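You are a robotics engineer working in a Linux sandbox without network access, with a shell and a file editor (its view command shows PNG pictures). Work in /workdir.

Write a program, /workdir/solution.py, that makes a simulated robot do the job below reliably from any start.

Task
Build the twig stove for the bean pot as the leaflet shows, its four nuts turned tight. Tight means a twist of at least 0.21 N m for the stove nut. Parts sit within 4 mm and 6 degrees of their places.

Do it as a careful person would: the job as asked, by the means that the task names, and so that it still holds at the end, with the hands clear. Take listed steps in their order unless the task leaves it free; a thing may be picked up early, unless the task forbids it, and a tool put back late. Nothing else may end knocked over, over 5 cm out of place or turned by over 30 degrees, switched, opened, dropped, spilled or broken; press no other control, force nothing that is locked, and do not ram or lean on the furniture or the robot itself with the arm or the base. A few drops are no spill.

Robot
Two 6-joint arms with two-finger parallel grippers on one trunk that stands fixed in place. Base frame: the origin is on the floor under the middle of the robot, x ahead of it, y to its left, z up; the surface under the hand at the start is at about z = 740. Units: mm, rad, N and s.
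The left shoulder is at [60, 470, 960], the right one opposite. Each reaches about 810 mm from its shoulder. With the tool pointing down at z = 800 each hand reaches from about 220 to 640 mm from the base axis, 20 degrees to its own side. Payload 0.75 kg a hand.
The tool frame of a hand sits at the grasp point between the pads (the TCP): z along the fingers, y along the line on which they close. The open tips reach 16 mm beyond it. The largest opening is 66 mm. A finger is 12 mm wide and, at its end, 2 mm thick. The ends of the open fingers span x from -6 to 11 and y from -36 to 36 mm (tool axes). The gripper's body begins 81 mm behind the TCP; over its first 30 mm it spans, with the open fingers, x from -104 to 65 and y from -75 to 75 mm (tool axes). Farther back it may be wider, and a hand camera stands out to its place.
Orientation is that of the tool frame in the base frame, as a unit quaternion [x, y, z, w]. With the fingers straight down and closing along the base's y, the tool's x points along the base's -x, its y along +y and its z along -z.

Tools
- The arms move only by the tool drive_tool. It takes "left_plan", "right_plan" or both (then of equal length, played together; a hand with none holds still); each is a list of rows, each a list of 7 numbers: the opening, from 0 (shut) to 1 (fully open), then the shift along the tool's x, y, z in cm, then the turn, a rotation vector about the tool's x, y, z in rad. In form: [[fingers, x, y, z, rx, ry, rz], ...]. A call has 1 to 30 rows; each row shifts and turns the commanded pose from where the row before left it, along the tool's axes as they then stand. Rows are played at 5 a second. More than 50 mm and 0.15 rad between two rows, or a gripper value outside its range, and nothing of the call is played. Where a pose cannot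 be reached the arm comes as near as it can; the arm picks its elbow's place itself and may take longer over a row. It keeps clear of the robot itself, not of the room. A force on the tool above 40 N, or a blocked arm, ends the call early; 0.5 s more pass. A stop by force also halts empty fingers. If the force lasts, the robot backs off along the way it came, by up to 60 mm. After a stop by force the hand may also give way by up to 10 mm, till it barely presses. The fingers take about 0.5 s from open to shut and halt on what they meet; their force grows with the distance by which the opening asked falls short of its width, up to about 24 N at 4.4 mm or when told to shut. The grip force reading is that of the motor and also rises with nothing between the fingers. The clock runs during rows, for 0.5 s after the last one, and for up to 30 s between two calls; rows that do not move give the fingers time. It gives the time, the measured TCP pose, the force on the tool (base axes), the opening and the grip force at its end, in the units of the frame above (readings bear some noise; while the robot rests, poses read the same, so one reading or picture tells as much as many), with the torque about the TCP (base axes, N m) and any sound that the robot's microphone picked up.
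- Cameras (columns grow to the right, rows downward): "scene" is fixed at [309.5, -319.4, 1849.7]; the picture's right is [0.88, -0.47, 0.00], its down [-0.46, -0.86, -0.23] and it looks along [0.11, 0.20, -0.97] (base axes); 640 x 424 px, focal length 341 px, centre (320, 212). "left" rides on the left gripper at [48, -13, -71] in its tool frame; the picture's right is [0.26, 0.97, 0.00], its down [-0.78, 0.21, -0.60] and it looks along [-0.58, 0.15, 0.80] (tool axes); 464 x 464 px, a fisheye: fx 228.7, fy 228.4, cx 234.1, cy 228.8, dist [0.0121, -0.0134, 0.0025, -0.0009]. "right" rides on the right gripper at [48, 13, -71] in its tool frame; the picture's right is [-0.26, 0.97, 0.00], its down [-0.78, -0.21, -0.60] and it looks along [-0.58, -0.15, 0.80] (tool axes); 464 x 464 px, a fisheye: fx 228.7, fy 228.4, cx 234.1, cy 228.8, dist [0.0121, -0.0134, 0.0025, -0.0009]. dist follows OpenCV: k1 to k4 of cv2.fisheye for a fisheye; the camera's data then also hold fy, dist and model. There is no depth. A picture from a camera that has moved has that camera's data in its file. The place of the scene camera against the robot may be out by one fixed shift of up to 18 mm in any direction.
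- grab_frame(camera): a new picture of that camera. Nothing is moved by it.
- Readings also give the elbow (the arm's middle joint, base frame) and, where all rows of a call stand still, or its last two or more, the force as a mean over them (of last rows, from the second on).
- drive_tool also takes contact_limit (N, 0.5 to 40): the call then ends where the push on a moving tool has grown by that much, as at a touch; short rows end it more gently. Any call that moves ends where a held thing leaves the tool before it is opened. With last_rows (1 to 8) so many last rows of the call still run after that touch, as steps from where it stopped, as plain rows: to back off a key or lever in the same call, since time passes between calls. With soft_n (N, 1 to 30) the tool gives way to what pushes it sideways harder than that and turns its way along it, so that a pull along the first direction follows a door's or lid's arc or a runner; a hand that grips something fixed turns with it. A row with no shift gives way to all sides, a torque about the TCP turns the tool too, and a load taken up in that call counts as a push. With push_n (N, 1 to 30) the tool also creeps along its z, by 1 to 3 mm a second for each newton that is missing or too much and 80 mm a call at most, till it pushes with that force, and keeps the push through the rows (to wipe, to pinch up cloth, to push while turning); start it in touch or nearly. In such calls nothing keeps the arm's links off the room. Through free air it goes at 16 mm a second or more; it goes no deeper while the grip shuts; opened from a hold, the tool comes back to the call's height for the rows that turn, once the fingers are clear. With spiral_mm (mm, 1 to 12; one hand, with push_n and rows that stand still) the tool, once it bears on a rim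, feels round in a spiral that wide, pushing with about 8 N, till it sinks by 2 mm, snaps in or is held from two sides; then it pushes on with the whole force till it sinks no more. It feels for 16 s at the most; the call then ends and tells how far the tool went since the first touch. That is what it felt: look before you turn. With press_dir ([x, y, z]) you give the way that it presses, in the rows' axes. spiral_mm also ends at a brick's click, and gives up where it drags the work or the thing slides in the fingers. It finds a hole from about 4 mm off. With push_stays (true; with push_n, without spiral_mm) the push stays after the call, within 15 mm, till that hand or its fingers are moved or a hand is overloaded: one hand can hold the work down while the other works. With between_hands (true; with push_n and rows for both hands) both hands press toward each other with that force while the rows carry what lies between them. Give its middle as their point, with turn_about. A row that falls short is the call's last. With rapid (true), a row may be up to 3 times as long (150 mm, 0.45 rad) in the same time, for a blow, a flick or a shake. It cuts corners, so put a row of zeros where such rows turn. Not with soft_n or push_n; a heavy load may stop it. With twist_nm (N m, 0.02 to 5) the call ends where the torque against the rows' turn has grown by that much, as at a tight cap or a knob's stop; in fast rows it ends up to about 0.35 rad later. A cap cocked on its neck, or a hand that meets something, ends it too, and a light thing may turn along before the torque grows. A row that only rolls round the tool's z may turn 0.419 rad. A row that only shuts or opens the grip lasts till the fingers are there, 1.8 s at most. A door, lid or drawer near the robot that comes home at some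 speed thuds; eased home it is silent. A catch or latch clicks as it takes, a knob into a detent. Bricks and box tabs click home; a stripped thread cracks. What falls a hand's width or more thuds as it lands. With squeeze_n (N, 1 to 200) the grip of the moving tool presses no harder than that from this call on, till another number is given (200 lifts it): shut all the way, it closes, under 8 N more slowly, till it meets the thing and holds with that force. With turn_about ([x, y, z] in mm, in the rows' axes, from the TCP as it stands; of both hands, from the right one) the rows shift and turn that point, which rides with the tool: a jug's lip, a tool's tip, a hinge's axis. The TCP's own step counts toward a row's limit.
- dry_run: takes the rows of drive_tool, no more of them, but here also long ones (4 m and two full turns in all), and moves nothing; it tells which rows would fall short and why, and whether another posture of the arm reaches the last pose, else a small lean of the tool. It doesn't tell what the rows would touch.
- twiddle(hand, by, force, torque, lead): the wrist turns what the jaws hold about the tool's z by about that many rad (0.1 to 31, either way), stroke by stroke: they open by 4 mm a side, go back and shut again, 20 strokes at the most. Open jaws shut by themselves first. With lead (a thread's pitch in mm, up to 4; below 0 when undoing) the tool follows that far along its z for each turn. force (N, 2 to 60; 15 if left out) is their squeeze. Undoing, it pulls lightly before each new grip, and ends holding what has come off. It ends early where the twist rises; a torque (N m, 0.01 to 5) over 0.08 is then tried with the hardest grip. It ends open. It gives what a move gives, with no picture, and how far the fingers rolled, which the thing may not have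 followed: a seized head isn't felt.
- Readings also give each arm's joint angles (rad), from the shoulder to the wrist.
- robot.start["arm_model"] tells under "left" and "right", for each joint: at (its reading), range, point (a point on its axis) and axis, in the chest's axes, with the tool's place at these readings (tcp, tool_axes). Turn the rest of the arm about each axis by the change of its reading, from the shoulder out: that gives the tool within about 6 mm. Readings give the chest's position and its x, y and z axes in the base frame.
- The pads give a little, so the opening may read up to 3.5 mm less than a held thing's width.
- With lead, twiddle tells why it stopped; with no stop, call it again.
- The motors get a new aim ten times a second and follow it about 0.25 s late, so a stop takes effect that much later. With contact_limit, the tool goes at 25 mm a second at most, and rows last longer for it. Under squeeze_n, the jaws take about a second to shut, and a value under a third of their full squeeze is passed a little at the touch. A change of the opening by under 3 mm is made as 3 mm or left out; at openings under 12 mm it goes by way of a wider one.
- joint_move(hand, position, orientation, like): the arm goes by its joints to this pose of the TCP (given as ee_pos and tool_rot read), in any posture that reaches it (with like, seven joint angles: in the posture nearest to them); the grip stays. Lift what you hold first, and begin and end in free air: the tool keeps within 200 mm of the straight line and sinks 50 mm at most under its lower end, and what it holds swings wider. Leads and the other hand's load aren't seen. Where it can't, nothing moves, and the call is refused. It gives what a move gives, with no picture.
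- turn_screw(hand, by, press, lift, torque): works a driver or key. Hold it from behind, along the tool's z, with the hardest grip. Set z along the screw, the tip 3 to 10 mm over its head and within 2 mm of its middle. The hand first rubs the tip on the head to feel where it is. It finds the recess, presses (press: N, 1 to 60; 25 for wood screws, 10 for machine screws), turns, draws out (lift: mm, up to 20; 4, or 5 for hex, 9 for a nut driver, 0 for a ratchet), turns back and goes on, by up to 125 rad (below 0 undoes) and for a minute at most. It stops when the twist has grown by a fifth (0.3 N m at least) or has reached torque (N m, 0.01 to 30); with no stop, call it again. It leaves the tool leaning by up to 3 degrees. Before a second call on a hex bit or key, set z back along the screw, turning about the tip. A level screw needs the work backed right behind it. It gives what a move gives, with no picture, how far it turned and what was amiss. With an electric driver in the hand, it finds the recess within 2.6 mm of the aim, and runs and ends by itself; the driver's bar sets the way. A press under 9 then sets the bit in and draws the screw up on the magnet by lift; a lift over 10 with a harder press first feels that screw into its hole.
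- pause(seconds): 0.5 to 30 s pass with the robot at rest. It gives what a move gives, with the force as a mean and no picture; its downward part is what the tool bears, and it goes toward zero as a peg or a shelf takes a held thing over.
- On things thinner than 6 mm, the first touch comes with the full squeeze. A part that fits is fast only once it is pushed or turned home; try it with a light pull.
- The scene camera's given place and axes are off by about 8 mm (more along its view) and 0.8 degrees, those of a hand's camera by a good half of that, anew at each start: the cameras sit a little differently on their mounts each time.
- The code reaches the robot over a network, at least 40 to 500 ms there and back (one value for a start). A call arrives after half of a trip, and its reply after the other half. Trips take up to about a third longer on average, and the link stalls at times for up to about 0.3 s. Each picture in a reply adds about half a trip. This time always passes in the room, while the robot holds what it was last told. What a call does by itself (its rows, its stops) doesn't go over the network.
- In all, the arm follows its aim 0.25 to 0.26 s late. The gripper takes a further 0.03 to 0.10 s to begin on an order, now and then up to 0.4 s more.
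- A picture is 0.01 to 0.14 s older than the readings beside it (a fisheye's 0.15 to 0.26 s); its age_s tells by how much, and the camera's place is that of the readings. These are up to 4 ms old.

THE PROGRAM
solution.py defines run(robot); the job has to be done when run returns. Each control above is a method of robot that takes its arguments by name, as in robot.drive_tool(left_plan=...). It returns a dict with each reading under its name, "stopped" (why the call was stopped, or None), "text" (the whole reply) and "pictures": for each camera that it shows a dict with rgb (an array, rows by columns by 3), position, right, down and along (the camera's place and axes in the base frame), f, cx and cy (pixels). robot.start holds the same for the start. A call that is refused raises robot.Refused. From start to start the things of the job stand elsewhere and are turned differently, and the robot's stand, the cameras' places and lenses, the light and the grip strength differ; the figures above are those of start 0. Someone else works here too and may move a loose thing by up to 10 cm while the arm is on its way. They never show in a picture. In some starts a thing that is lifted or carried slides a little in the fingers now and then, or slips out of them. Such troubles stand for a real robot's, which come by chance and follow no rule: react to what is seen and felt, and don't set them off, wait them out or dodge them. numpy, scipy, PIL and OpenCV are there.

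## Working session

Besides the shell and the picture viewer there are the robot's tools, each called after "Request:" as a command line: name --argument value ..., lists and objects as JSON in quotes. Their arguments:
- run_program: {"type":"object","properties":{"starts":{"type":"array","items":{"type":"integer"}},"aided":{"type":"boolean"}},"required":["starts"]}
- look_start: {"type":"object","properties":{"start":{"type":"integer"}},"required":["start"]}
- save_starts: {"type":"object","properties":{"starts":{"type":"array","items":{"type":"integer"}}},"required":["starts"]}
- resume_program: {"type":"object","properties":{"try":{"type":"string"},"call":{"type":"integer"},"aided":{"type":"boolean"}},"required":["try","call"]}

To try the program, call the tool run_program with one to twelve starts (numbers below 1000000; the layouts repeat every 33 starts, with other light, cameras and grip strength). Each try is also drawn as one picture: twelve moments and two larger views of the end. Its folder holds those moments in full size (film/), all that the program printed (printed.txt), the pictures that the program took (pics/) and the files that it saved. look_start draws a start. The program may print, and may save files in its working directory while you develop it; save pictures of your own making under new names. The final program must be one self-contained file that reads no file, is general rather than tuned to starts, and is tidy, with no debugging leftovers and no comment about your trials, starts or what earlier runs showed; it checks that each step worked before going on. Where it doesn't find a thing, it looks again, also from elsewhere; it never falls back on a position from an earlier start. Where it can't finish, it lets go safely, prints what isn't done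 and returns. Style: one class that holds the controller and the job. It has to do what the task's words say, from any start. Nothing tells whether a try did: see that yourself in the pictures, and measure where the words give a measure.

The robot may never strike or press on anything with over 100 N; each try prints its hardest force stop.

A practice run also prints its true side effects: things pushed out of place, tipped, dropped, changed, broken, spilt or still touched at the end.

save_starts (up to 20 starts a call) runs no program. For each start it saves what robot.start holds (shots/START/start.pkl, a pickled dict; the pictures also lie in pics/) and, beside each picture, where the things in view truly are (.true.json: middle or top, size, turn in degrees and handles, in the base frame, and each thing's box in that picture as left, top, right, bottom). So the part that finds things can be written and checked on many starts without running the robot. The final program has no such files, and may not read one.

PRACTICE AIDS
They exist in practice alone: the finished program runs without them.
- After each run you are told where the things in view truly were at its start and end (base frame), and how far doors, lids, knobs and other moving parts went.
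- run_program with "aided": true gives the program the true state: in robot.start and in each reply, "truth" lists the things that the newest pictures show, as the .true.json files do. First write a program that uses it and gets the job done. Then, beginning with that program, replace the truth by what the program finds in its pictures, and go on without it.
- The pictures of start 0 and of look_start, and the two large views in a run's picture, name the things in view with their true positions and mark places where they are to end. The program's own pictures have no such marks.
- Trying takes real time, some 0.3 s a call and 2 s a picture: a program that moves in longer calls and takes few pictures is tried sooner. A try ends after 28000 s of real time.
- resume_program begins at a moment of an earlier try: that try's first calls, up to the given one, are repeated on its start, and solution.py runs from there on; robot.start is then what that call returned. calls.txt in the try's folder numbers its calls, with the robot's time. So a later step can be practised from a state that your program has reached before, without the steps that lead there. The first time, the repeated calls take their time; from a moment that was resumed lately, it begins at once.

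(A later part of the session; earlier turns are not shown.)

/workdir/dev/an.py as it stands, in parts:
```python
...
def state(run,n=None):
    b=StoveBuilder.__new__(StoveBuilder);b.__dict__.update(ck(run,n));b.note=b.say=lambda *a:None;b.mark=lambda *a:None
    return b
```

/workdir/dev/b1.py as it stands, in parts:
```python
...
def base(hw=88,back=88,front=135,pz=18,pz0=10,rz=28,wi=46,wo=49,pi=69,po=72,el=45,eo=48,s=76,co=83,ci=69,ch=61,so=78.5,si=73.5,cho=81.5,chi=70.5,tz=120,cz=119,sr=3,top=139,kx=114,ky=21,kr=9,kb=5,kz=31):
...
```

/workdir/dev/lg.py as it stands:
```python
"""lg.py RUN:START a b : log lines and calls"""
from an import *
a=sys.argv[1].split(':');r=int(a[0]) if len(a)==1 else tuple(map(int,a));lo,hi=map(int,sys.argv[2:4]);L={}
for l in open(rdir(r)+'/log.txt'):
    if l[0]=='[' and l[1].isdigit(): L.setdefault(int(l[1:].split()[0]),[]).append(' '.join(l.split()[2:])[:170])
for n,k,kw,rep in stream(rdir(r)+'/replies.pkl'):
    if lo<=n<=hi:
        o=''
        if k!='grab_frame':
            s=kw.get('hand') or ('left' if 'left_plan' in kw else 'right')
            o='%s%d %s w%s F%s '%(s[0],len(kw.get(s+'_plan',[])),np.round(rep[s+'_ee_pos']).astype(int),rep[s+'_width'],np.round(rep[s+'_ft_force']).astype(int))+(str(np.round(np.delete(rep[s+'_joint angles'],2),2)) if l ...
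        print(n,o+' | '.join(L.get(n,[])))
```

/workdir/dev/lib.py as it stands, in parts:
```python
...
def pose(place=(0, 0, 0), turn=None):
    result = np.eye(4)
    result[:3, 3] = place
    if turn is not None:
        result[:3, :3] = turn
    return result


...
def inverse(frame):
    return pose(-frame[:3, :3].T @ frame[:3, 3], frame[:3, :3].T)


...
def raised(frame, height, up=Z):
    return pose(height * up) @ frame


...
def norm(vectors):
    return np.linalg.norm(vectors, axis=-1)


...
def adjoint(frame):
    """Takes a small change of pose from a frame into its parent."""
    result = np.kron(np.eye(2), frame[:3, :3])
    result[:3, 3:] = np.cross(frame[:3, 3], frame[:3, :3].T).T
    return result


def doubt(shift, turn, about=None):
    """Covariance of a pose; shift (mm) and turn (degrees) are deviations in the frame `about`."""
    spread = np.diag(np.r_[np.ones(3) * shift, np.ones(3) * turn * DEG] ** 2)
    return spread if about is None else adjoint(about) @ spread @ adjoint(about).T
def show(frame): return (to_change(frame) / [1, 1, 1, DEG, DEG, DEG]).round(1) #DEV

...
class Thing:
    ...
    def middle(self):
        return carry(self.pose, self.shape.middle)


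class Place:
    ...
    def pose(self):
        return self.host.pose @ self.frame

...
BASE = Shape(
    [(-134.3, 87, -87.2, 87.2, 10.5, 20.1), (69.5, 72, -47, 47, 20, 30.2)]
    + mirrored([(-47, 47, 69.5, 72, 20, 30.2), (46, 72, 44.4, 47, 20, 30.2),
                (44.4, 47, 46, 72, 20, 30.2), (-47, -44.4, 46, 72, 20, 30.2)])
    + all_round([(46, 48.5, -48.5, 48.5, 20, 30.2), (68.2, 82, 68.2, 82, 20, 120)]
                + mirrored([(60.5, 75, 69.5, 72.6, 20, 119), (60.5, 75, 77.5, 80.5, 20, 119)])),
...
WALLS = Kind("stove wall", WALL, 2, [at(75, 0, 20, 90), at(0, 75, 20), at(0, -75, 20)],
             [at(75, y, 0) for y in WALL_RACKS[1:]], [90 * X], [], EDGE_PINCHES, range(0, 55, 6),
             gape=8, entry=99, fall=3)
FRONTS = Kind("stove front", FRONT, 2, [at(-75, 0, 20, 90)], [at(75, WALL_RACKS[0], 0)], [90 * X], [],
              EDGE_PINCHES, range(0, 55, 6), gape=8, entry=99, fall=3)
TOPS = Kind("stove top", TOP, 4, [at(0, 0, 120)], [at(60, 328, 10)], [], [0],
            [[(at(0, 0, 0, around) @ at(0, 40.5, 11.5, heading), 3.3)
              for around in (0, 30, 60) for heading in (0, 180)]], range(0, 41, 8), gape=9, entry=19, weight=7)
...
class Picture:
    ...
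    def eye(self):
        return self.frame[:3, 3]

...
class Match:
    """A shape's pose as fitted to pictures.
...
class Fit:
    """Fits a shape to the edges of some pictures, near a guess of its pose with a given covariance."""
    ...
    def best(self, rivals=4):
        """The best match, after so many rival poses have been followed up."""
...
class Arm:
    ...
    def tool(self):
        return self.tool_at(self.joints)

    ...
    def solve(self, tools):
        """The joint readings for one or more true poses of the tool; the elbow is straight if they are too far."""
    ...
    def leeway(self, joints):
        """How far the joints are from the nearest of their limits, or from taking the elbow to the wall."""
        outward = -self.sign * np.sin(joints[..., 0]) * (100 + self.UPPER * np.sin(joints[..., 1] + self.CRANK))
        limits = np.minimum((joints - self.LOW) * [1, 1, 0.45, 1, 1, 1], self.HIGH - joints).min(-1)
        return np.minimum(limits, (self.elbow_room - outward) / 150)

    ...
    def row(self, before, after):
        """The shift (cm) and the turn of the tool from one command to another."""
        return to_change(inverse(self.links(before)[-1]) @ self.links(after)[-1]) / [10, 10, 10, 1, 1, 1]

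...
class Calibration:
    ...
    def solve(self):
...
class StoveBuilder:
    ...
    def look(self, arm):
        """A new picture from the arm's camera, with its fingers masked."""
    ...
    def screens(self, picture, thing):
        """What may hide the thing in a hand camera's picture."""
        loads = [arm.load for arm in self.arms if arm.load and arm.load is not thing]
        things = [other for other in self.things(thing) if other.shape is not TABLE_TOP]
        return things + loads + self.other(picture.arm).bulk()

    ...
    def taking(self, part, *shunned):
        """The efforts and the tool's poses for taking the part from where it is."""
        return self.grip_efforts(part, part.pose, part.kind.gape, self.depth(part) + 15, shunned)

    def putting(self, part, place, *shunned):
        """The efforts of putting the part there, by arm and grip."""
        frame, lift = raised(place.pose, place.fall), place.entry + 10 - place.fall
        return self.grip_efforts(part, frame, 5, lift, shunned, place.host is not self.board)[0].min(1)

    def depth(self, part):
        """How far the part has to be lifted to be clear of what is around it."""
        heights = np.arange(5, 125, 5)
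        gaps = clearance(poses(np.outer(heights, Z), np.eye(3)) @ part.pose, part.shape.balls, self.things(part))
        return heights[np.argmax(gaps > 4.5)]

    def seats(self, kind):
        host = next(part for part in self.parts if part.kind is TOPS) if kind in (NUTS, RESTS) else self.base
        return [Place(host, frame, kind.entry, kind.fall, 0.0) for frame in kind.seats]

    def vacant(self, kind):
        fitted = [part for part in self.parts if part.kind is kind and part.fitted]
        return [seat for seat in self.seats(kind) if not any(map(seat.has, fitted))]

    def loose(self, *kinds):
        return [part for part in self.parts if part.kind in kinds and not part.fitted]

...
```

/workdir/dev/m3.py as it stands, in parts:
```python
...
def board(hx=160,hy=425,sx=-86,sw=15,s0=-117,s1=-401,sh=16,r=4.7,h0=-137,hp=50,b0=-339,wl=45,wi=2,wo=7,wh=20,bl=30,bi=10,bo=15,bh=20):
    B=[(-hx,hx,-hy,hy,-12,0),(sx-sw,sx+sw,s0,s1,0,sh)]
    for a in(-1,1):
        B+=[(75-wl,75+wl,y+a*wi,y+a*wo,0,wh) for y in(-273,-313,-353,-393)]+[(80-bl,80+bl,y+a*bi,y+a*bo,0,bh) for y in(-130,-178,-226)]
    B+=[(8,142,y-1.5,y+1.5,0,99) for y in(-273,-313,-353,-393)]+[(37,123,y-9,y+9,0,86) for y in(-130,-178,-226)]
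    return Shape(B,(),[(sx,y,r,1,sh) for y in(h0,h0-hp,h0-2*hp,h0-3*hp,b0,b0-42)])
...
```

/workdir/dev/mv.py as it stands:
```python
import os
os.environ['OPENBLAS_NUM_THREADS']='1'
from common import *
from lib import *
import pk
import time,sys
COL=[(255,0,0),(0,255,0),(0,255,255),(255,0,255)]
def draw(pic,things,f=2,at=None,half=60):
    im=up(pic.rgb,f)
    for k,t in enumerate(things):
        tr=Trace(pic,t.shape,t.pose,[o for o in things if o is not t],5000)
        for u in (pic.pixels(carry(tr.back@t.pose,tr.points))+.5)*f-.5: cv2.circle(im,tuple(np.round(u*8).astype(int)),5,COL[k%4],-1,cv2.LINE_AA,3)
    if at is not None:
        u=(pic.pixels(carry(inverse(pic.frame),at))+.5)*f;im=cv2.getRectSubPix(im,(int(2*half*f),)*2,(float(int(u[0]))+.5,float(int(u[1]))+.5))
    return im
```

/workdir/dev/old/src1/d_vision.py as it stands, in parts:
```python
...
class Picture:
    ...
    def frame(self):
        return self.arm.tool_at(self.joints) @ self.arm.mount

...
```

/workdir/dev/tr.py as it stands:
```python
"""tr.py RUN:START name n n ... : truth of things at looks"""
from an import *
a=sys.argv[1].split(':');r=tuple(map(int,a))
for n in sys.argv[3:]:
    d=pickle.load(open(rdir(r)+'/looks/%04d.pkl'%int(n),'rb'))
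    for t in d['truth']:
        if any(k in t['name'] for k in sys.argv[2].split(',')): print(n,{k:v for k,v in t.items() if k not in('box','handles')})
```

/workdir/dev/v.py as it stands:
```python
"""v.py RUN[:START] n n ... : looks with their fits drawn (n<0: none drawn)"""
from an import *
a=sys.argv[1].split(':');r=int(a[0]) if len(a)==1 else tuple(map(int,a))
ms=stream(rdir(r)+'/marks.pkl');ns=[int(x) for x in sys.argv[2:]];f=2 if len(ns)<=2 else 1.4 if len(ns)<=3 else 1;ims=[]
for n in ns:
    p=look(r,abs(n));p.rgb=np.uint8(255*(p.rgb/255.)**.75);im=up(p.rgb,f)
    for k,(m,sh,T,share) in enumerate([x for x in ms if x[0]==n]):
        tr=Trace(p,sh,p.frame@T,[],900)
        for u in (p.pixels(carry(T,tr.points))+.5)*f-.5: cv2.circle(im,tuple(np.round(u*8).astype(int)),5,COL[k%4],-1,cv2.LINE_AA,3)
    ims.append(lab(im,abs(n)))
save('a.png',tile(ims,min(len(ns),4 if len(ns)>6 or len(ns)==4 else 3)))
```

View /workdir/view/a.png

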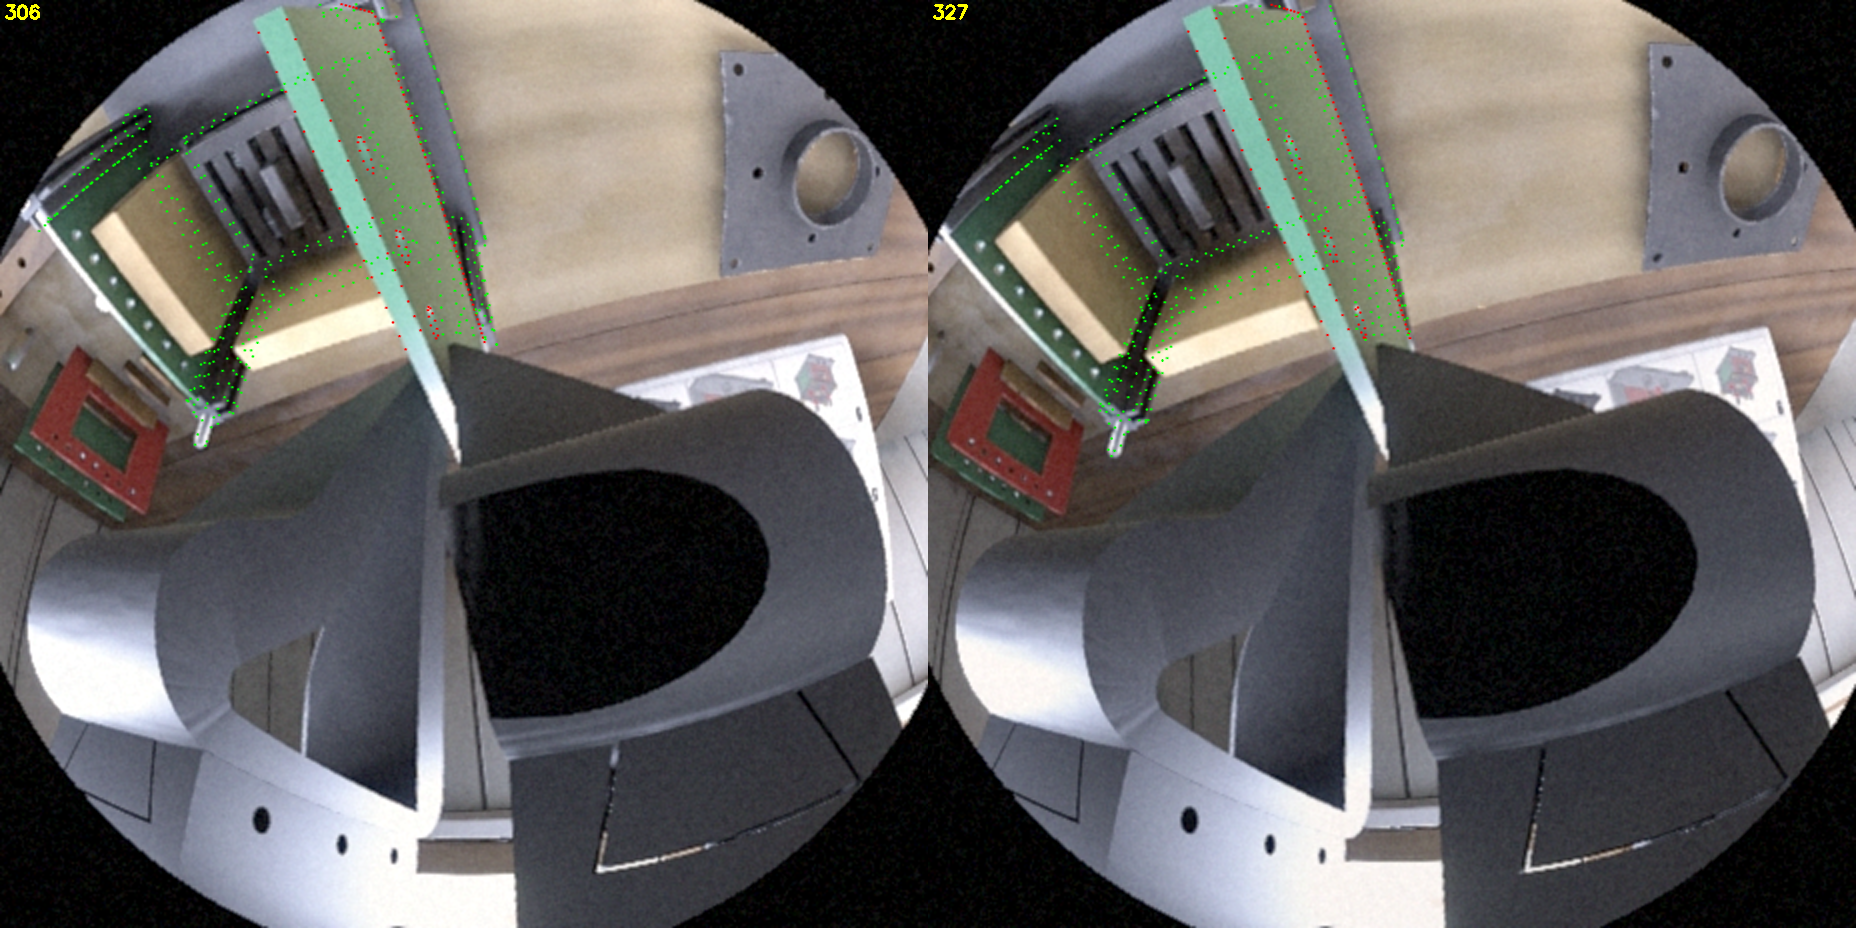

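```bash
cd /workdir/dev; python lg.py 49:34 38 124 | grep -v "settle\|lower" | sed 's/wide [^|]*| //g' | cut -c1-200; python tr.py 49:34 bar,pan 38 64 85 120| cut -c1-170
```

```text
38 r23 [ 314 -146  867] w66.0 F[-4 -6  1] 
39 drift 0.89 855.45 1.78 [ 1.8 1.5 0.6 -0. -0.6 -0.2]
40 r13 [ 235 -189  846] w66.0 F[ 5  4 -3] 
41 drift 0.82 1055.57 5.22 [ 2.4 3.1 2.1 0.1 -0.9 -0.1]
42 r21 [ 508 -222  883] w66.0 F[-8 -5  0] 
43 drift 0.7 1760.97 0.61 [ 1.4 -0.4 -0.3 -0.3 -0.1 -0.2]
44 r27 [ 345 -467  964] w66.0 F[5 0 0] 
45 l15 [585 103 858] w66.0 F[-9  6  2] 
46 drift 0.83 336.67 0.28 [-0.3 1. 0.2 0.2 0. 0.1] | * search 1 [] [] | CHECKPOINT searched | * move twig bar 3.74 right 33
47 l14 [359 451 963] w66.0 F[ 7 -1  0] 
48 r18 [ 265 -130  790] w66.0 F[1 0 2] 
49 again twig bar 0.69 471.07 24.04 [ 0.5 5.7 -3.7 6.9 0.3 1.4]
52 r1 [ 265 -123  766] w57.5 F[-3 -2  3] gripped 57.5 57.4
53 r7 [ 268 -123  782] w57.5 F[ 3  2 -7] 
54 hold 57.5 0.66 485 1.05 [-0.8 -0.2 1.5 -0.3 2.3 -0.1] | put inf | SETBACK the twig bar can't be put down as it is held
55 r3 [ 268 -124  781] w57.5 F[-4 -2  0] 
56 r10 [ 268 -125  817] w0.0 F[-1 -1 -1] TEXT stopped in row 9 (right hand): the held thing left the tool; the commanded pose is now the measured one | SETBACK stopped in row 9 (right hand): the held 
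57 r3 [ 268 -125  817] w0.0 F[0 0 0] 
58 r1 [ 268 -124  818] w14.0 F[-1  1  1] 
59 r10 [ 271 -125  849] w14.0 F[ 0  0 -6] 
60 r0 [ 271 -125  855] w14.0 F[ 2  3 -6] 
61 r14 [ 310 -108  869] w65.8 F[-4 -5 -1] 
62 drift 0.76 1271.76 1.98 [ 0.9 2.3 1.1 0.1 -0.5 -0.2]
63 r10 [ 262 -126  869] w65.8 F[ 4  8 -3] 
64 drift 0.75 1703.59 2.38 [ 1.5 1.4 -0.6 -0.1 -0.3 -0.4] | * found twig bar 0.31 740.0 [ -3.9 -10.3 -2.4 3.4 0.2 -2.5] | * search 0 [] [] | * move twig bar 0.63 right 33
65 r24 [362 -62 840] w31.7 F[-5 -9  1] 
66 again twig bar 0.63 283.47 6.45 [-2.1 -0.7 -4.4 0.4 -2.6 -0. ]
70 r1 [364 -64 810] w0.0 F[-2 -3  2] gripped 0.0 11.8 | SETBACK the fingers did not get the twig bar
71 r3 [364 -65 809] w0.0 F[-1 -2  2] 
72 r1 [364 -65 809] w14.0 F[0 1 2] 
73 r9 [364 -65 848] w14.0 F[ 0  0 -4] 
74 r0 [365 -64 849] w14.0 F[-1 -1 -5] 
75 r24 [447 -56 997] w65.8 F[-8 -7 -4] 
76 drift 0.68 1073.54 0.91 [-0.2 1. -0.2 -0.1 -0.2 0.2]
77 r14 [ 346 -465  963] w65.8 F[7 1 0] 
78 l22 [440  40 988] w66.0 F[-9 11 -4] 
79 drift 0.74 937.95 0.76 [ 2. 1.6 -0.8 0.3 -0.4 0.2] | * base 0.64 7414.31 [-0.3 0.1 -0. 0.2 0.2 -0.1]
80 l21 [359 448 962] w66.0 F[ 8 -2  0] 
81 r13 [ 349 -116  874] w65.8 F[-5 -5  2] 
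82 drift 0.68 1276.18 3.21 [ 0.1 2.9 -0.8 -0.3 -0.3 0.1]
83 r12 [ 344 -466  962] w65.8 F[ 6  0 -1] 
84 l22 [338 -52 881] w66.0 F[-5 10  0] 
85 drift 0.83 899.17 0.97 [ 2.3 0.6 -0.9 0.2 -0.2 0.1] | * found twig bar 0.41 548.0 [-7.4 4.6 -1.4 13.9 3.5 -3.7] | * search 0 [] [] | * move twig bar 4.78 right 33
86 l21 [359 450 961] w66.0 F[ 7 -1 -1] 
87 r19 [ 266 -127  789] w65.8 F[2 2 2] 
88 again twig bar 0.7 465.95 10.78 [ 4.6 4.4 -4.3 4. -0.7 -0.4]
91 r1 [ 269 -122  766] w57.5 F[-4 -4  6] gripped 57.5 57.4
92 r7 [ 268 -122  783] w57.5 F[ 3  4 -7] 
93 hold 57.5 0.7 487 0.48 [ 0. -0.1 0.2 0.4 1.4 -0.1] | put inf | SETBACK the twig bar can't be put down as it is held
94 r3 [ 268 -122  784] w57.5 F[ 5  4 -7] 
95 r10 [ 269 -123  819] w57.5 F[ 5  4 -6] 
96 r0 [ 269 -123  819] w57.5 F[ 5  4 -5] put inf | SETBACK the twig bar can't be put down as it is held
97 r3 [ 268 -124  819] w57.5 F[ 2  2 -5] 
98 r10 [ 268 -124  840] w0.0 F[-1 -1 -1] TEXT stopped in row 5 (right hand): the held thing left the tool; the commanded pose is now the measured one | SETBACK stopped in row 5 (right hand): the held 
99 r3 [ 268 -124  840] w0.0 F[-1 -2  0] 
100 r1 [ 269 -122  840] w14.0 F[1 0 1] 
101 r10 [ 268 -128  868] w14.0 F[-2 -1 -5] 
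102 r0 [ 269 -126  876] w14.0 F[ 0  0 -5] 
103 r18 [ 344 -464  962] w14.0 F[ 0  1 -6] CHECKPOINT drawn | * move ash pan 1.6 left 1
104 l13 [524 197 806] w22.3 F[-7  5  2] 
105 again ash pan 0.72 1036.37 3.74 [ 2.4 1.2 -4.2 1. -0.2 -0.4]
109 l1 [527 196 777] w2.3 F[0 0 5] gripped 2.3 2
110 l7 [528 195 791] w2.3 F[ 5 -3 -6] 
111 hold 2.3 0.66 1418 1.27 [-1. -0.1 -2.8 -0.8 -0.9 -0.2] | put 2.1
112 l25 [529 196 871] w0.0 F[ 1 -1  0] TEXT stopped in row 5 (left hand): the held thing left the tool; the commanded pose is now the measured one | SETBACK stopped in row 5 (left hand): the held thin
113 l3 [529 196 871] w0.0 F[ 4 -2  0] 
114 l1 [529 197 871] w14.0 F[-6  4 -1] 
115 l9 [531 194 919] w14.0 F[ 2  0 -4] 
116 l0 [530 195 920] w14.0 F[-1  2 -2] 
117 l8 [454 152 943] w65.5 F[ 8 -7 -1] 
118 drift 0.64 168.0 3.37 [-1.2 5.6 -3.1 0.6 0.4 0.5]
119 l19 [533 230 941] w65.5 F[-10   3  -2] 
120 drift 0.77 530.71 2.93 [ 0.9 3.7 -2.3 0.1 0.2 0.1] | * found ash pan 0.33 1875.26 [ 5. -9.3 19.5 2. 0.4 6.1] | * search 0 [] [] | * move ash pan 1.64 left 1
121 l12 [482 402 816] w21.9 F[ 9 -2 -3] 
122 again ash pan 0.44 868.91 24.03 [-20.3 -30. -3. -9.9 -2.6 -13.4] | SETBACK the ash pan is not where it wasTraceback (most recent call last):
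  File "/workdir/dev/tr.py", line 5, in <module>
    d=pickle.load(open(rdir(r)+'/looks/%04d.pkl'%int(n),'rb'))
                  ~~~~^^^^^^^^^^^^^^^^^^^^^^^^^^^^^^^^^^^^^^^
FileNotFoundError: [Errno 2] No such file or directory: '/workdir/runs/049_start34/looks/0038.pkl'
```

```bash
cd /workdir/dev; python tr.py 49:34 bar,pan 39 49 64 85 105 120| cut -c1-170; python v.py 49:34 49 54 64 66 120 122
```

```text
39 {'name': 'ash pan', 'centre': [527.0, 157.0, 763.0], 'size': [88.0, 88.0, 22.0], 'yaw': -90.0, 'tilt': 0, 'foot_top_z': [752.0, 774.0]}
39 {'name': 'twig bar', 'centre': [273.0, -108.0, 758.0], 'size': [58.0, 12.0, 36.0], 'yaw': 4.0, 'tilt': 90, 'foot_top_z': [752.0, 764.0]}
49 {'name': 'ash pan', 'centre': [527.0, 157.0, 763.0], 'size': [88.0, 88.0, 22.0], 'yaw': -90.0, 'tilt': 0, 'foot_top_z': [752.0, 774.0]}
49 {'name': 'twig bar', 'centre': [273.0, -108.0, 758.0], 'size': [58.0, 12.0, 36.0], 'yaw': 4.0, 'tilt': 90, 'foot_top_z': [752.0, 764.0]}
64 {'name': 'ash pan', 'centre': [527.0, 157.0, 763.0], 'size': [88.0, 88.0, 22.0], 'yaw': -90.0, 'tilt': 0, 'foot_top_z': [752.0, 774.0]}
64 {'name': 'twig bar', 'centre': [278.0, -107.0, 758.0], 'size': [58.0, 12.0, 36.0], 'yaw': 3.0, 'tilt': 90, 'foot_top_z': [752.0, 764.0]}
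85 {'name': 'ash pan', 'centre': [527.0, 157.0, 763.0], 'size': [88.0, 88.0, 22.0], 'yaw': -90.0, 'tilt': 0, 'foot_top_z': [752.0, 774.0]}
85 {'name': 'twig bar', 'centre': [278.0, -107.0, 758.0], 'size': [58.0, 12.0, 36.0], 'yaw': 3.0, 'tilt': 90, 'foot_top_z': [752.0, 764.0]}
105 {'name': 'ash pan', 'centre': [527.0, 157.0, 763.0], 'size': [88.0, 88.0, 22.0], 'yaw': -90.0, 'tilt': 0, 'foot_top_z': [752.0, 774.0]}
105 {'name': 'twig bar', 'centre': [278.0, -109.0, 758.0], 'size': [58.0, 12.0, 36.0], 'yaw': 2.0, 'tilt': 90, 'foot_top_z': [752.0, 764.0]}
120 {'name': 'ash pan', 'centre': [528.0, 169.0, 763.0], 'size': [88.0, 88.0, 22.0], 'yaw': -86.0, 'tilt': 0, 'foot_top_z': [752.0, 774.0]}
120 {'name': 'twig bar', 'centre': [278.0, -109.0, 758.0], 'size': [58.0, 12.0, 36.0], 'yaw': 2.0, 'tilt': 90, 'foot_top_z': [752.0, 764.0]}
```

View /workdir/view/a.png

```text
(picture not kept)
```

```bash
cd /workdir/dev; cat src/d_wsearch.py
```

```text
def nearest_views(pictures, point, things, count=4):
    showing = [picture for picture in pictures if picture.shows(point[None], things)[0]]
    return sorted(showing, key=lambda picture: norm(picture.eye - point))[:count]


def resting(pictures, kind, match, others):
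    """The match of a part; or that of the part set flat, if that is about as good."""
    guess = kind.flat(match.pose)
    spread = doubt(2, (1, 1, 4), inverse(guess) @ pose(carry(guess, kind.shape.middle)))
    flat = Fit(pictures, kind.shape, guess, spread, others).best(2)
    return Match(flat.pose, max(flat.share, match.share), flat.length) if flat.share > match.share - 0.04 else match


class Search:
    """Looks for loose parts on and around the board, in pictures from several sides."""

    AREA, STEP = (-260, 260, -540, 540), 4
    DECKS = {BOARD: 0, BASE: 20, TOP: 3}

    def __init__(self, pictures, board, known):
        self.pictures, self.board, self.known = pictures, board, list(known)
        self.spots = carry(board.pose, grid(*self.AREA, self.STEP))
        self.layout = (self.AREA[1] - self.AREA[0]) // self.STEP + 1, -1
        self.views = np.zeros(len(self.spots))
        self.wanted, self.leads = [], []

    def ground(self, points):
        """The height of what a thing would lie on at each of these points."""
        heights = np.full(len(points), TABLE)
        for thing in self.known:
            if thing.shape in self.DECKS:
                local, (low, high) = carry(inverse(thing.pose), points)[:, :2], thing.shape.bounds[:, :2]
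                over = ((local > low) & (local < high)).all(1)
                heights = np.maximum(heights, over * (thing.pose[2, 3] + self.DECKS[thing.shape]))
        return heights

    def peaks(self, values, places, size, count, least):
        values = cv2.GaussianBlur(values.reshape(self.layout), (0, 0), size / self.STEP).ravel()
        found = []
        while len(found) < count and values.max() > least:
            found.append(places[values.argmax()])
            values[norm(places - found[-1]) < 18 + 2 * size] = 0
        return found

    def hints(self, size, count):
        """The likeliest places of unknown things of this size."""
        outlined = [thing for thing in self.known if thing.kind or thing.shape in self.DECKS]
        self.spots[:, 2] = self.ground(self.spots)
        points = np.vstack([self.spots + height * Z for height in (10, 20, 30)])
        votes, views = np.zeros(len(points)), np.zeros(len(points))
        for picture in self.pictures:
            weights = np.clip((450 - norm(points - picture.eye)) / 130, 0, 1)
            shown = (weights > 0) & (points[:, 0] > 195)
            shown[shown] = picture.shows(points[shown], self.known)
            cells = picture.cells(picture.pixels(carry(inverse(picture.frame), points[shown])))
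            votes[shown] += weights[shown] * picture.enclosure(outlined)[cells]
            views[shown] += weights[shown]
        self.views = views.reshape(3, -1).mean(0)
        votes = (votes / (views + 0.4)).reshape(3, -1) ** 2
        return self.peaks(votes.max(0), self.spots + np.outer(10 + 10 * votes.argmax(0), Z), size, count, 0.02)

    def blind_spots(self, margin, count):
        """The places that the pictures show least, of those within the margin around the board."""
        around = BOARD.distance(carry(inverse(self.board.pose), self.spots)) < margin
        unseen = np.clip(2 - self.views, 0, 2) ** 2 * around * (self.spots[:, 0] > 195)
        return self.peaks(unseen, self.spots + 15 * Z, 35, count, 0.1)

    def identify(self, kind, place):
        """The best match of such a part about this place, in any of its stances."""
        pictures = nearest_views(self.pictures, place, self.known)
        if not pictures:
            return Match(pose(place))
        reach = 0.55 * kind.shape.radius
        offsets = grid(-reach, reach, -reach, reach, 3 if kind.small else 4)
        heights = self.ground(place + 1.5 * offsets)
        places = np.vstack([offsets + (*place[:2], height)
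                            for height in np.linspace(heights.min(), heights.max(), 3 if np.ptp(heights) else 1)])
        guesses = scan(pictures[:3], kind.shape, kind.stances, places, self.near(place), 50 if kind.small else 150)
        spread = doubt(2, 7, pose(kind.shape.middle))
        match = max((Fit(pictures, kind.shape, guess, spread, self.near(place)).best(2)
                     for score, guess in guesses[:3] if score >= 0.85 * guesses[0][0]), key=merit)
        return resting(pictures, kind, match, self.near(place)) if match.share > 0.4 else match

    def near(self, place):
        return [thing for thing in self.known if gap_at(place, [thing]) < 90]

    def accept(self, kind, match, least):
        """Takes a match for a wanted part if its share is good enough and it lies where nothing else does."""
        part = Thing(kind.shape, match.pose, kind)
        fits = (kind in self.wanted and match.share > least and match.length > 100
                and not any(other.kind and norm(other.middle - part.middle) < 20 for other in self.known)
                and part.middle[2] > self.ground(part.middle[None])[0] and gap_at(part.middle, self.known) > 2
                and clearance(part.pose[None], kind.shape.balls, self.known)[0] > -7)
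        self.log.append((kind.name, match.share, match.length, part.middle, fits)) #DEV
        if fits:
            part.pose = raised(part.pose, max(0, TABLE - carry(part.pose, kind.shape.balls[:, :3])[:, 2].min()))
            self.known.append(part)
            self.wanted.remove(kind)
        return fits

    def find(self, kinds, least):
        """As many parts of this list of kinds as the pictures show; `least` is the share that will do at a pinch."""
        self.wanted, before = list(kinds), len(self.known)
        self.log = [] #DEV
        large = [kind for kind in STEPS[::-1] if kind in kinds and not kind.small]
        racked, weak = [Thing(kind.shape, self.board.pose @ rack, kind) for kind in large for rack in kind.racks], []
        for guess in racked:
            others = [thing for thing in self.known[:before] + racked if norm(thing.middle - guess.middle) > 15]
            pictures = nearest_views(self.pictures, carry(guess.pose, (guess.shape.bounds[1] + 2) * Z), others)
            weak.append((guess.kind, Fit(pictures, guess.shape, guess.pose, doubt((3, 3, 1), 2), others).best()))
            self.accept(*weak[-1], 0.55 if guess.kind in (PANS, GRATES) else 0.42)
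        for group in [[kind] for kind in large] + [[kind for kind in STEPS if kind.small]]:
            if set(group) & set(self.wanted):
                for place in self.hints(*((4, 10 + len(self.wanted)) if group[0].small else (22, 7))):
                    matches = [(kind, self.identify(kind, place)) for kind in group if kind in self.wanted]
                    if matches:
                        weak.append(max(matches, key=lambda pair: pair[1].merit))
                        self.accept(*weak[-1], 0.56)
                for kind, match in sorted(weak, key=lambda pair: -pair[1].merit):
                    if kind in group and not self.accept(kind, match, least if kind.small else min(least, 0.48)) and kind in self.wanted:
                        self.leads.append(carry(match.pose, kind.shape.middle))
        self.leads = [lead for lead in self.leads if gap_at(lead, self.known) > 3]
        return self.known[before:]
```

```bash
cd /workdir/dev; grep -h "\*\|CHECK" ../runs/049_start35/log.txt | sed -n 3,40p | cut -c1-120 | grep -v hover; python tr.py 49:35 brick,base,bar,nut,rest 267 | cut -c1-140;  python tr.py 49:61 brick,base,bar,nut,rest 257 265 | cut -c1-140; ls ../runs/049_start35/ck* ../runs/049_start61/ck* | sed 's/.*ck_//' | tr '\n' ' '
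```

```text
[38 83] * search 0 [] []
[38 83] CHECKPOINT searched
[38 83] * move stove nut 3.56 left 32
[56 138] * inserted stove nut 0 1.42 1.18
[59 143] * move pot rest 0.0 right 38
[84 191] * inserted pot rest 0 0.8 0.21
[87 196] * move pot rest 0.0 right 37
[110 233] * inserted pot rest 0 0.04 0.91
[113 238] * draw [-85.9  -0.   -0. ] 1.32 right
[136 290] * base 0.65 6734.08 [ 0.3 -1.3  1.4  0.2 -0.2 -0.6]
[136 290] CHECKPOINT drawn
[136 290] * move ash pan 1.74 left 1
[164 339] * inserted ash pan 0 2.09 2.14
[167 344] * seated ash pan 0.66 2.32 [ 1.6  0.4  1.  -0.4 -0.1  0.2]
[167 344] CHECKPOINT fitted ash pan
[167 344] * move fire grate 1.99 left 1
[190 383] * inserted fire grate 0 1.25 2.16
[193 388] * seated fire grate 0.74 0.89 [ 0.2 -1.   0.8 -0.1 -0.   0.2]
[193 388] CHECKPOINT fitted fire grate
[193 388] * move fire brick 0.03 right 1
[234 448] * inserted fire brick 2 1.55 1.29
[237 453] * seated fire brick 0.87 1.2 [-0.5 -0.8 -1.2 -0.  -0.1  0.2]
[237 453] CHECKPOINT fitted fire brick
[237 453] * move fire brick 1.01 right 1
[257 497] * inserted fire brick 0 0.09 1.43
[260 502] * seated fire brick 0.9 1.72 [-1.   1.5 -0.7  0.3  0.  -0. ]
[260 502] CHECKPOINT fitted fire brick
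[260 502] * move fire brick inf left 33
[267 518] * base 0.58 5319.12 [-0.7  0.5 -1.3  0.   0.2  0. ]
[271 528] * found fire brick 0.81 679.71 [ 0.1  0.5  0.6 -0.  -0.1  0.6]
[271 528] * move fire brick inf left 33
267 {'name': 'stove base', 'centre': [450.0, -23.0, 821.0], 'size': [176.0, 223.0, 139.0], 'yaw': -91.0, 'tilt': 0, 'foot_top_z': [752.0, 89
267 {'name': 'fire brick', 'centre': [561.0, -138.0, 795.0], 'size': [86.0, 18.0, 86.0], 'yaw': 0.0, 'tilt': 0, 'foot_top_z': [752.0, 838.0]
267 {'name': 'fire brick', 'centre': [531.0, -25.0, 815.0], 'size': [86.0, 18.0, 86.0], 'yaw': 89.0, 'tilt': 0, 'foot_top_z': [772.0, 858.0]
267 {'name': 'fire brick', 'centre': [472.0, -83.0, 815.0], 'size': [86.0, 18.0, 86.0], 'yaw': 0.0, 'tilt': 0, 'foot_top_z': [772.0, 858.0]}
267 {'name': 'pot rest', 'centre': [396.0, -243.0, 777.0], 'size': [19.0, 19.0, 45.0], 'yaw': -146.0, 'tilt': 0, 'foot_top_z': [755.0, 800.0
267 {'name': 'pot rest', 'centre': [397.0, -292.0, 777.0], 'size': [19.0, 19.0, 45.0], 'yaw': 81.0, 'tilt': 0, 'foot_top_z': [755.0, 800.0]}
267 {'name': 'pot rest', 'centre': [596.0, -466.0, 749.0], 'size': [19.0, 19.0, 45.0], 'yaw': 0.0, 'tilt': 90, 'foot_top_z': [738.0, 760.0]}
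267 {'name': 'pot rest', 'centre': [363.0, -344.0, 774.0], 'size': [19.0, 19.0, 45.0], 'yaw': 6.0, 'tilt': 0, 'foot_top_z': [752.0, 797.0]}
267 {'name': 'twig bar', 'centre': [328.0, -401.0, 758.0], 'size': [58.0, 12.0, 36.0], 'yaw': 177.0, 'tilt': 90, 'foot_top_z': [752.0, 764.0
257 {'name': 'stove base', 'centre': [488.0, 36.0, 821.0], 'size': [176.0, 223.0, 139.0], 'yaw': -99.0, 'tilt': 0, 'foot_top_z': [752.0, 891
257 {'name': 'fire brick', 'centre': [519.0, 92.0, 815.0], 'size': [86.0, 18.0, 86.0], 'yaw': -9.0, 'tilt': 0, 'foot_top_z': [772.0, 858.0]}
257 {'name': 'fire brick', 'centre': [501.0, -26.0, 815.0], 'size': [86.0, 18.0, 86.0], 'yaw': -9.0, 'tilt': 0, 'foot_top_z': [772.0, 858.0]
257 {'name': 'fire brick', 'centre': [594.0, -206.0, 795.0], 'size': [86.0, 18.0, 86.0], 'yaw': -2.0, 'tilt': 0, 'foot_top_z': [752.0, 838.0
257 {'name': 'pot rest', 'centre': [515.0, -137.0, 774.0], 'size': [19.0, 19.0, 45.0], 'yaw': -151.0, 'tilt': 0, 'foot_top_z': [752.0, 797.0
257 {'name': 'pot rest', 'centre': [430.0, -210.0, 777.0], 'size': [19.0, 19.0, 45.0], 'yaw': 24.0, 'tilt': 0, 'foot_top_z': [755.0, 800.0]}
257 {'name': 'pot rest', 'centre': [666.0, -120.0, 774.0], 'size': [19.0, 19.0, 45.0], 'yaw': 162.0, 'tilt': 0, 'foot_top_z': [752.0, 797.0]
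257 {'name': 'pot rest', 'centre': [470.0, -320.0, 774.0], 'size': [19.0, 19.0, 45.0], 'yaw': 63.0, 'tilt': 0, 'foot_top_z': [752.0, 797.0]}
257 {'name': 'twig bar', 'centre': [521.0, -401.0, 770.0], 'size': [58.0, 12.0, 36.0], 'yaw': -11.0, 'tilt': 0, 'foot_top_z': [752.0, 788.0]
265 {'name': 'stove base', 'centre': [488.0, 36.0, 821.0], 'size': [176.0, 223.0, 139.0], 'yaw': -99.0, 'tilt': 0, 'foot_top_z': [752.0, 891
265 {'name': 'fire brick', 'centre': [519.0, 92.0, 815.0], 'size': [86.0, 18.0, 86.0], 'yaw': -9.0, 'tilt': 0, 'foot_top_z': [772.0, 858.0]}
265 {'name': 'fire brick', 'centre': [501.0, -26.0, 815.0], 'size': [86.0, 18.0, 86.0], 'yaw': -9.0, 'tilt': 0, 'foot_top_z': [772.0, 858.0]
265 {'name': 'fire brick', 'centre': [594.0, -206.0, 795.0], 'size': [86.0, 18.0, 86.0], 'yaw': -2.0, 'tilt': 0, 'foot_top_z': [752.0, 838.0
265 {'name': 'pot rest', 'centre': [515.0, -137.0, 774.0], 'size': [19.0, 19.0, 45.0], 'yaw': -151.0, 'tilt': 0, 'foot_top_z': [752.0, 797.0
265 {'name': 'pot rest', 'centre': [430.0, -210.0, 777.0], 'size': [19.0, 19.0, 45.0], 'yaw': 24.0, 'tilt': 0, 'foot_top_z': [755.0, 800.0]}
265 {'name': 'pot rest', 'centre': [666.0, -120.0, 774.0], 'size': [19.0, 19.0, 45.0], 'yaw': 162.0, 'tilt': 0, 'foot_top_z': [752.0, 797.0]
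265 {'name': 'pot rest', 'centre': [470.0, -320.0, 774.0], 'size': [19.0, 19.0, 45.0], 'yaw': 63.0, 'tilt': 0, 'foot_top_z': [752.0, 797.0]}
265 {'name': 'twig bar', 'centre': [521.0, -401.0, 770.0], 'size': [58.0, 12.0, 36.0], 'yaw': -11.0, 'tilt': 0, 'foot_top_z': [752.0, 788.0]
136.pkl 147.pkl 167.pkl 178.pkl 193.pkl 203.pkl 237.pkl 248.pkl 260.pkl 38.pkl 50.pkl 70.pkl 96.pkl 131.pkl 142.pkl 156.pkl 167.pkl 181.pkl 193.pkl 207.pkl 216.pkl 242.pkl 257.pkl 38.pkl 48.pkl 70.pkl 
```

```bash
cd /workdir/dev; cat > /tmp/e.py <<'E'
from an import *
for r,n in (((49,35),260),((49,61),257)):
    b=state(r,n);b.step=BRICKS
    print(r,show(b.base.pose),show(b.board.pose))
    for p in b.parts:
        if not p.fitted and p.kind.small: print('  ',p.kind.name,p.middle.round(),round(p.pose[2,2],2))
    part=b.loose(BRICKS)[0];seat=b.vacant(BRICKS)[0]
    print(part.middle,seat.pose[:3,3],b.depth(part))
    t,tools=b.taking(part);print('take',t.min((1,2)));print('put',b.putting(part,seat).min(1))
    for k,arm in enumerate(b.arms):
        T=tools[k].reshape(-1,4,4);print(arm.side,'take leeway',arm.leeway(arm.solve(T)).max(),arm.leeway(arm.solve(raised(T,b.depth(part)+15))).max())
        T=(seat.pose@BRICKS.folds[:,None]@BRICKS.grips).reshape(-1,4,4);print('   put leeway',arm.leeway(arm.solve(raised(T,20))).max(), arm.errors)
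E
python - < /tmp/e.py; grep -h "bar" ../runs/049_start35/log.txt; python tr.py 49:35 bar $(ls ../runs/049_start35/looks | sed 's/.pkl//' | head -60) | awk '{print $1,$6,$7,$8,$16}' | uniq -f1
```

```text
(49, 35) [477.  -26.9 753.1   0.3  -0.1  -1.2] [484.7 -11.6 751.8   0.   -0.1  -0.6]
   twig bar [ 323. -388.  764.] 0.96
   pot rest [ 595. -472.  750.] -0.04
   stove nut [380. 202. 767.] -0.0
   stove nut [489. 437. 748.] 1.0
   stove nut [374. 355. 759.] 1.0
   pot rest [ 397. -244.  779.] 1.0
   stove nut [401. 428. 748.] 1.0
   pot rest [ 397. -293.  779.] 1.0
   pot rest [ 362. -346.  774.] 1.0
[ 563.17 -141.98  794.51] [478.19  31.96 773.38] 25
take [inf inf]
put [0.1  1.39]
left take leeway -0.08731571532944704 -0.07109985636255557
   put leeway 0.48244310767361187 [-0.01 -0.01 -0.01  0.01 -0.03 -0.01  0.01  0.01  0.    0.  ]
right take leeway 0.4326578962803323 0.4332023750589402
   put leeway 0.2637845124825524 [-0.02 -0.01 -0.01  0.04  0.01 -0.02  0.    0.01  0.    0.  ]
(49, 61) [508.4  31.7 751.9  -0.1   0.   -9.1] [518.   20.4 751.7  -0.1  -0.1  -1.9]
   stove nut [391. 333. 759.] 1.0
   stove nut [355. 259. 751.] 0.84
   stove nut [389. 203. 764.] -0.01
   pot rest [ 427. -211.  777.] 1.0
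   stove nut [415. 436. 759.] 1.0
   twig bar [ 518. -404.  769.] 1.0
   pot rest [ 512. -138.  775.] 1.0
   pot rest [ 663. -121.  774.] 1.0
   pot rest [ 466. -322.  774.] 1.0
[ 590.69 -208.01  794.74] [566.68  22.39 771.9 ] 25
take [ inf 0.04]
put [inf inf]
left take leeway -0.09333416545578066 -0.07333621770438738
   put leeway 0.022912046607196368 [-0.03  0.   -0.01  0.08  0.    0.03  0.    0.01 -0.    0.01]
right take leeway 0.43520313554313633 0.4363613078169922
   put leeway 0.21760306464257684 [ 0.01 -0.   -0.01 -0.04  0.04  0.02  0.01  0.   -0.    0.  ]
0005 [326.0, -386.0, 764.0], 17,
0048 [328.0, -401.0, 758.0], 90,
0110 [329.0, -401.0, 758.0], 90,
0134 [328.0, -401.0, 758.0], 90,
```

```bash
cd /workdir/dev; cat > q22.py <<'E'
"""drift variants over inserts"""
from an import *
import lib,re
from multiprocessing import Pool
def jobs(run):
    out=[]
    for d in sorted(glob.glob('/workdir/runs/%03d_*'%run)):
        r=(run,int(d.split('start')[1]));cur=None
        for l in open(d+'/log.txt'):
            if l[0]!='[' or not l[1].isdigit(): continue
            n=int(l[1:].split()[0])
            if 'CHECKPOINT hover' in l: cur=[r,n,[]];out.append(cur)
            elif '] hold' in l and cur: cur[2].append(n)
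            elif 'inserted' in l or 'SETBACK' in l: cur=None
    return out
def setm(a,b): Match.merit=property(lambda s:s.share-a*s.surprise-b*s.surprise**2)
def work(j):
    r,n,ns=j;b=state(r,n);arm=next(a for a in b.arms if a.load);part=arm.load
    if part.kind.small: return
    seat=min(b.seats(part.kind)+b.seats(FRONTS)*(part.kind is WALLS),key=lambda s:norm((s.pose-part.pose)[:2,3]))
    if norm((seat.pose-part.pose)[:2,3])>15: return
    res=[]
    for m in ns:
        p=look(r,m);arm.joints=p.joints;p.arm=arm;part.pose=arm.tool@arm.hold;row=[]
        pt=seat.frame@pose(Z*seat.entry);sc=b.screens(p,b.base);about=inverse(b.base.pose)@p.frame
        def rec(mm): row.append(show(inverse(pt)@inverse(b.base.pose)@mm.pose@pt))
        setm(.002,0);rec(Fit([p],BASE,b.base.pose,doubt(2.5,.6,about),sc).best())
        setm(.003,.0002);rec(Fit([p],BASE,b.base.pose,doubt(2.5,.6,about),sc).best())
        rec(Fit([p],BASE,b.base.pose,doubt(2,.35,about),sc).best())
        S=doubt(2.5,.6,p.frame);D=np.eye(4)
        for mark in [b.board]+[t for t in b.loose(TOPS) if t is not part]:
            A=adjoint(inverse(D@mark.pose));Sm=A@S@A.T
            mm=Fit([p],mark.shape,D@mark.pose,Sm,b.screens(p,mark)).best()
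            if mm.share>.45 and mm.length>150:
                own=doubt(.7,.1);info=mm.information@np.linalg.inv(np.eye(6)+own@mm.information)
                A=adjoint(mm.pose);S=A@np.linalg.inv(np.linalg.inv(Sm)+info)@A.T;D=mm.pose@inverse(mark.pose)
        A=adjoint(inverse(D@b.base.pose));rec(Fit([p],BASE,D@b.base.pose,A@S@A.T+doubt((.8,.8,.3),(.1,.1,.4)),sc).best())
        row.append(show(inverse(pt)@inverse(b.base.pose)@part.pose))
        res.append(row)
    return r,n,part.kind.name,np.array(res)
if __name__=='__main__':
    R=[x for x in Pool(7).map(work,sum((jobs(int(a)) for a in sys.argv[1:]),[]),1) if x]
    pickle.dump(R,open('/tmp/q22.pkl','wb'))
    for kind in sorted({x[2] for x in R}):
        D=[]
        for r,n,k,a in R:
            if k!=kind: continue
            a=a[a[:,-1,2]>-20][:,:-1]
            if len(a)>1: D+=list((a-a.mean(0))*(len(a)/(len(a)-1))**.5)
        print(kind,len(D));print(np.sqrt((np.array(D)**2).mean(0)))
E
time python q22.py 49
```

```text
ash pan 19
[[0.19 0.14 0.19 0.3  0.19 0.07]
 [0.19 0.14 0.19 0.3  0.19 0.07]
 [0.21 0.18 0.28 0.13 0.12 0.06]
 [0.57 2.15 1.24 0.21 0.19 0.12]]
fire brick 53
[[0.3  0.28 0.33 0.09 0.13 0.12]
 [0.3  0.28 0.33 0.09 0.13 0.12]
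 [0.32 0.27 0.28 0.15 0.11 0.06]
 [0.35 0.46 0.46 0.11 0.13 0.15]]
fire grate 19
[[0.2  0.2  0.17 0.14 0.09 0.08]
 [0.2  0.2  0.17 0.14 0.09 0.08]
 [0.21 0.2  0.16 0.12 0.07 0.08]
 [0.26 0.18 0.19 0.14 0.09 0.09]]
stove front 6
[[0.33 0.29 0.16 0.09 0.33 0.08]
 [0.33 0.29 0.16 0.09 0.33 0.08]
 [0.2  0.3  0.25 0.06 0.34 0.07]
 [0.44 0.4  0.22 0.06 0.4  0.12]]
stove top 8
[[0.   0.   0.   0.   0.   0.  ]
 [0.   0.   0.   0.   0.   0.  ]
 [0.   0.   0.   0.   0.   0.  ]
 [0.46 0.49 0.71 0.19 0.17 0.07]]
stove wall 81
[[0.51 0.38 0.75 0.24 0.34 0.17]
 [0.49 0.38 0.75 0.23 0.33 0.17]
 [0.48 0.33 0.61 0.17 0.27 0.15]
 [0.81 0.4  0.56 0.14 0.19 0.26]]
real	0m27.085s
user	0m50.876s
sys	0m1.356s
```

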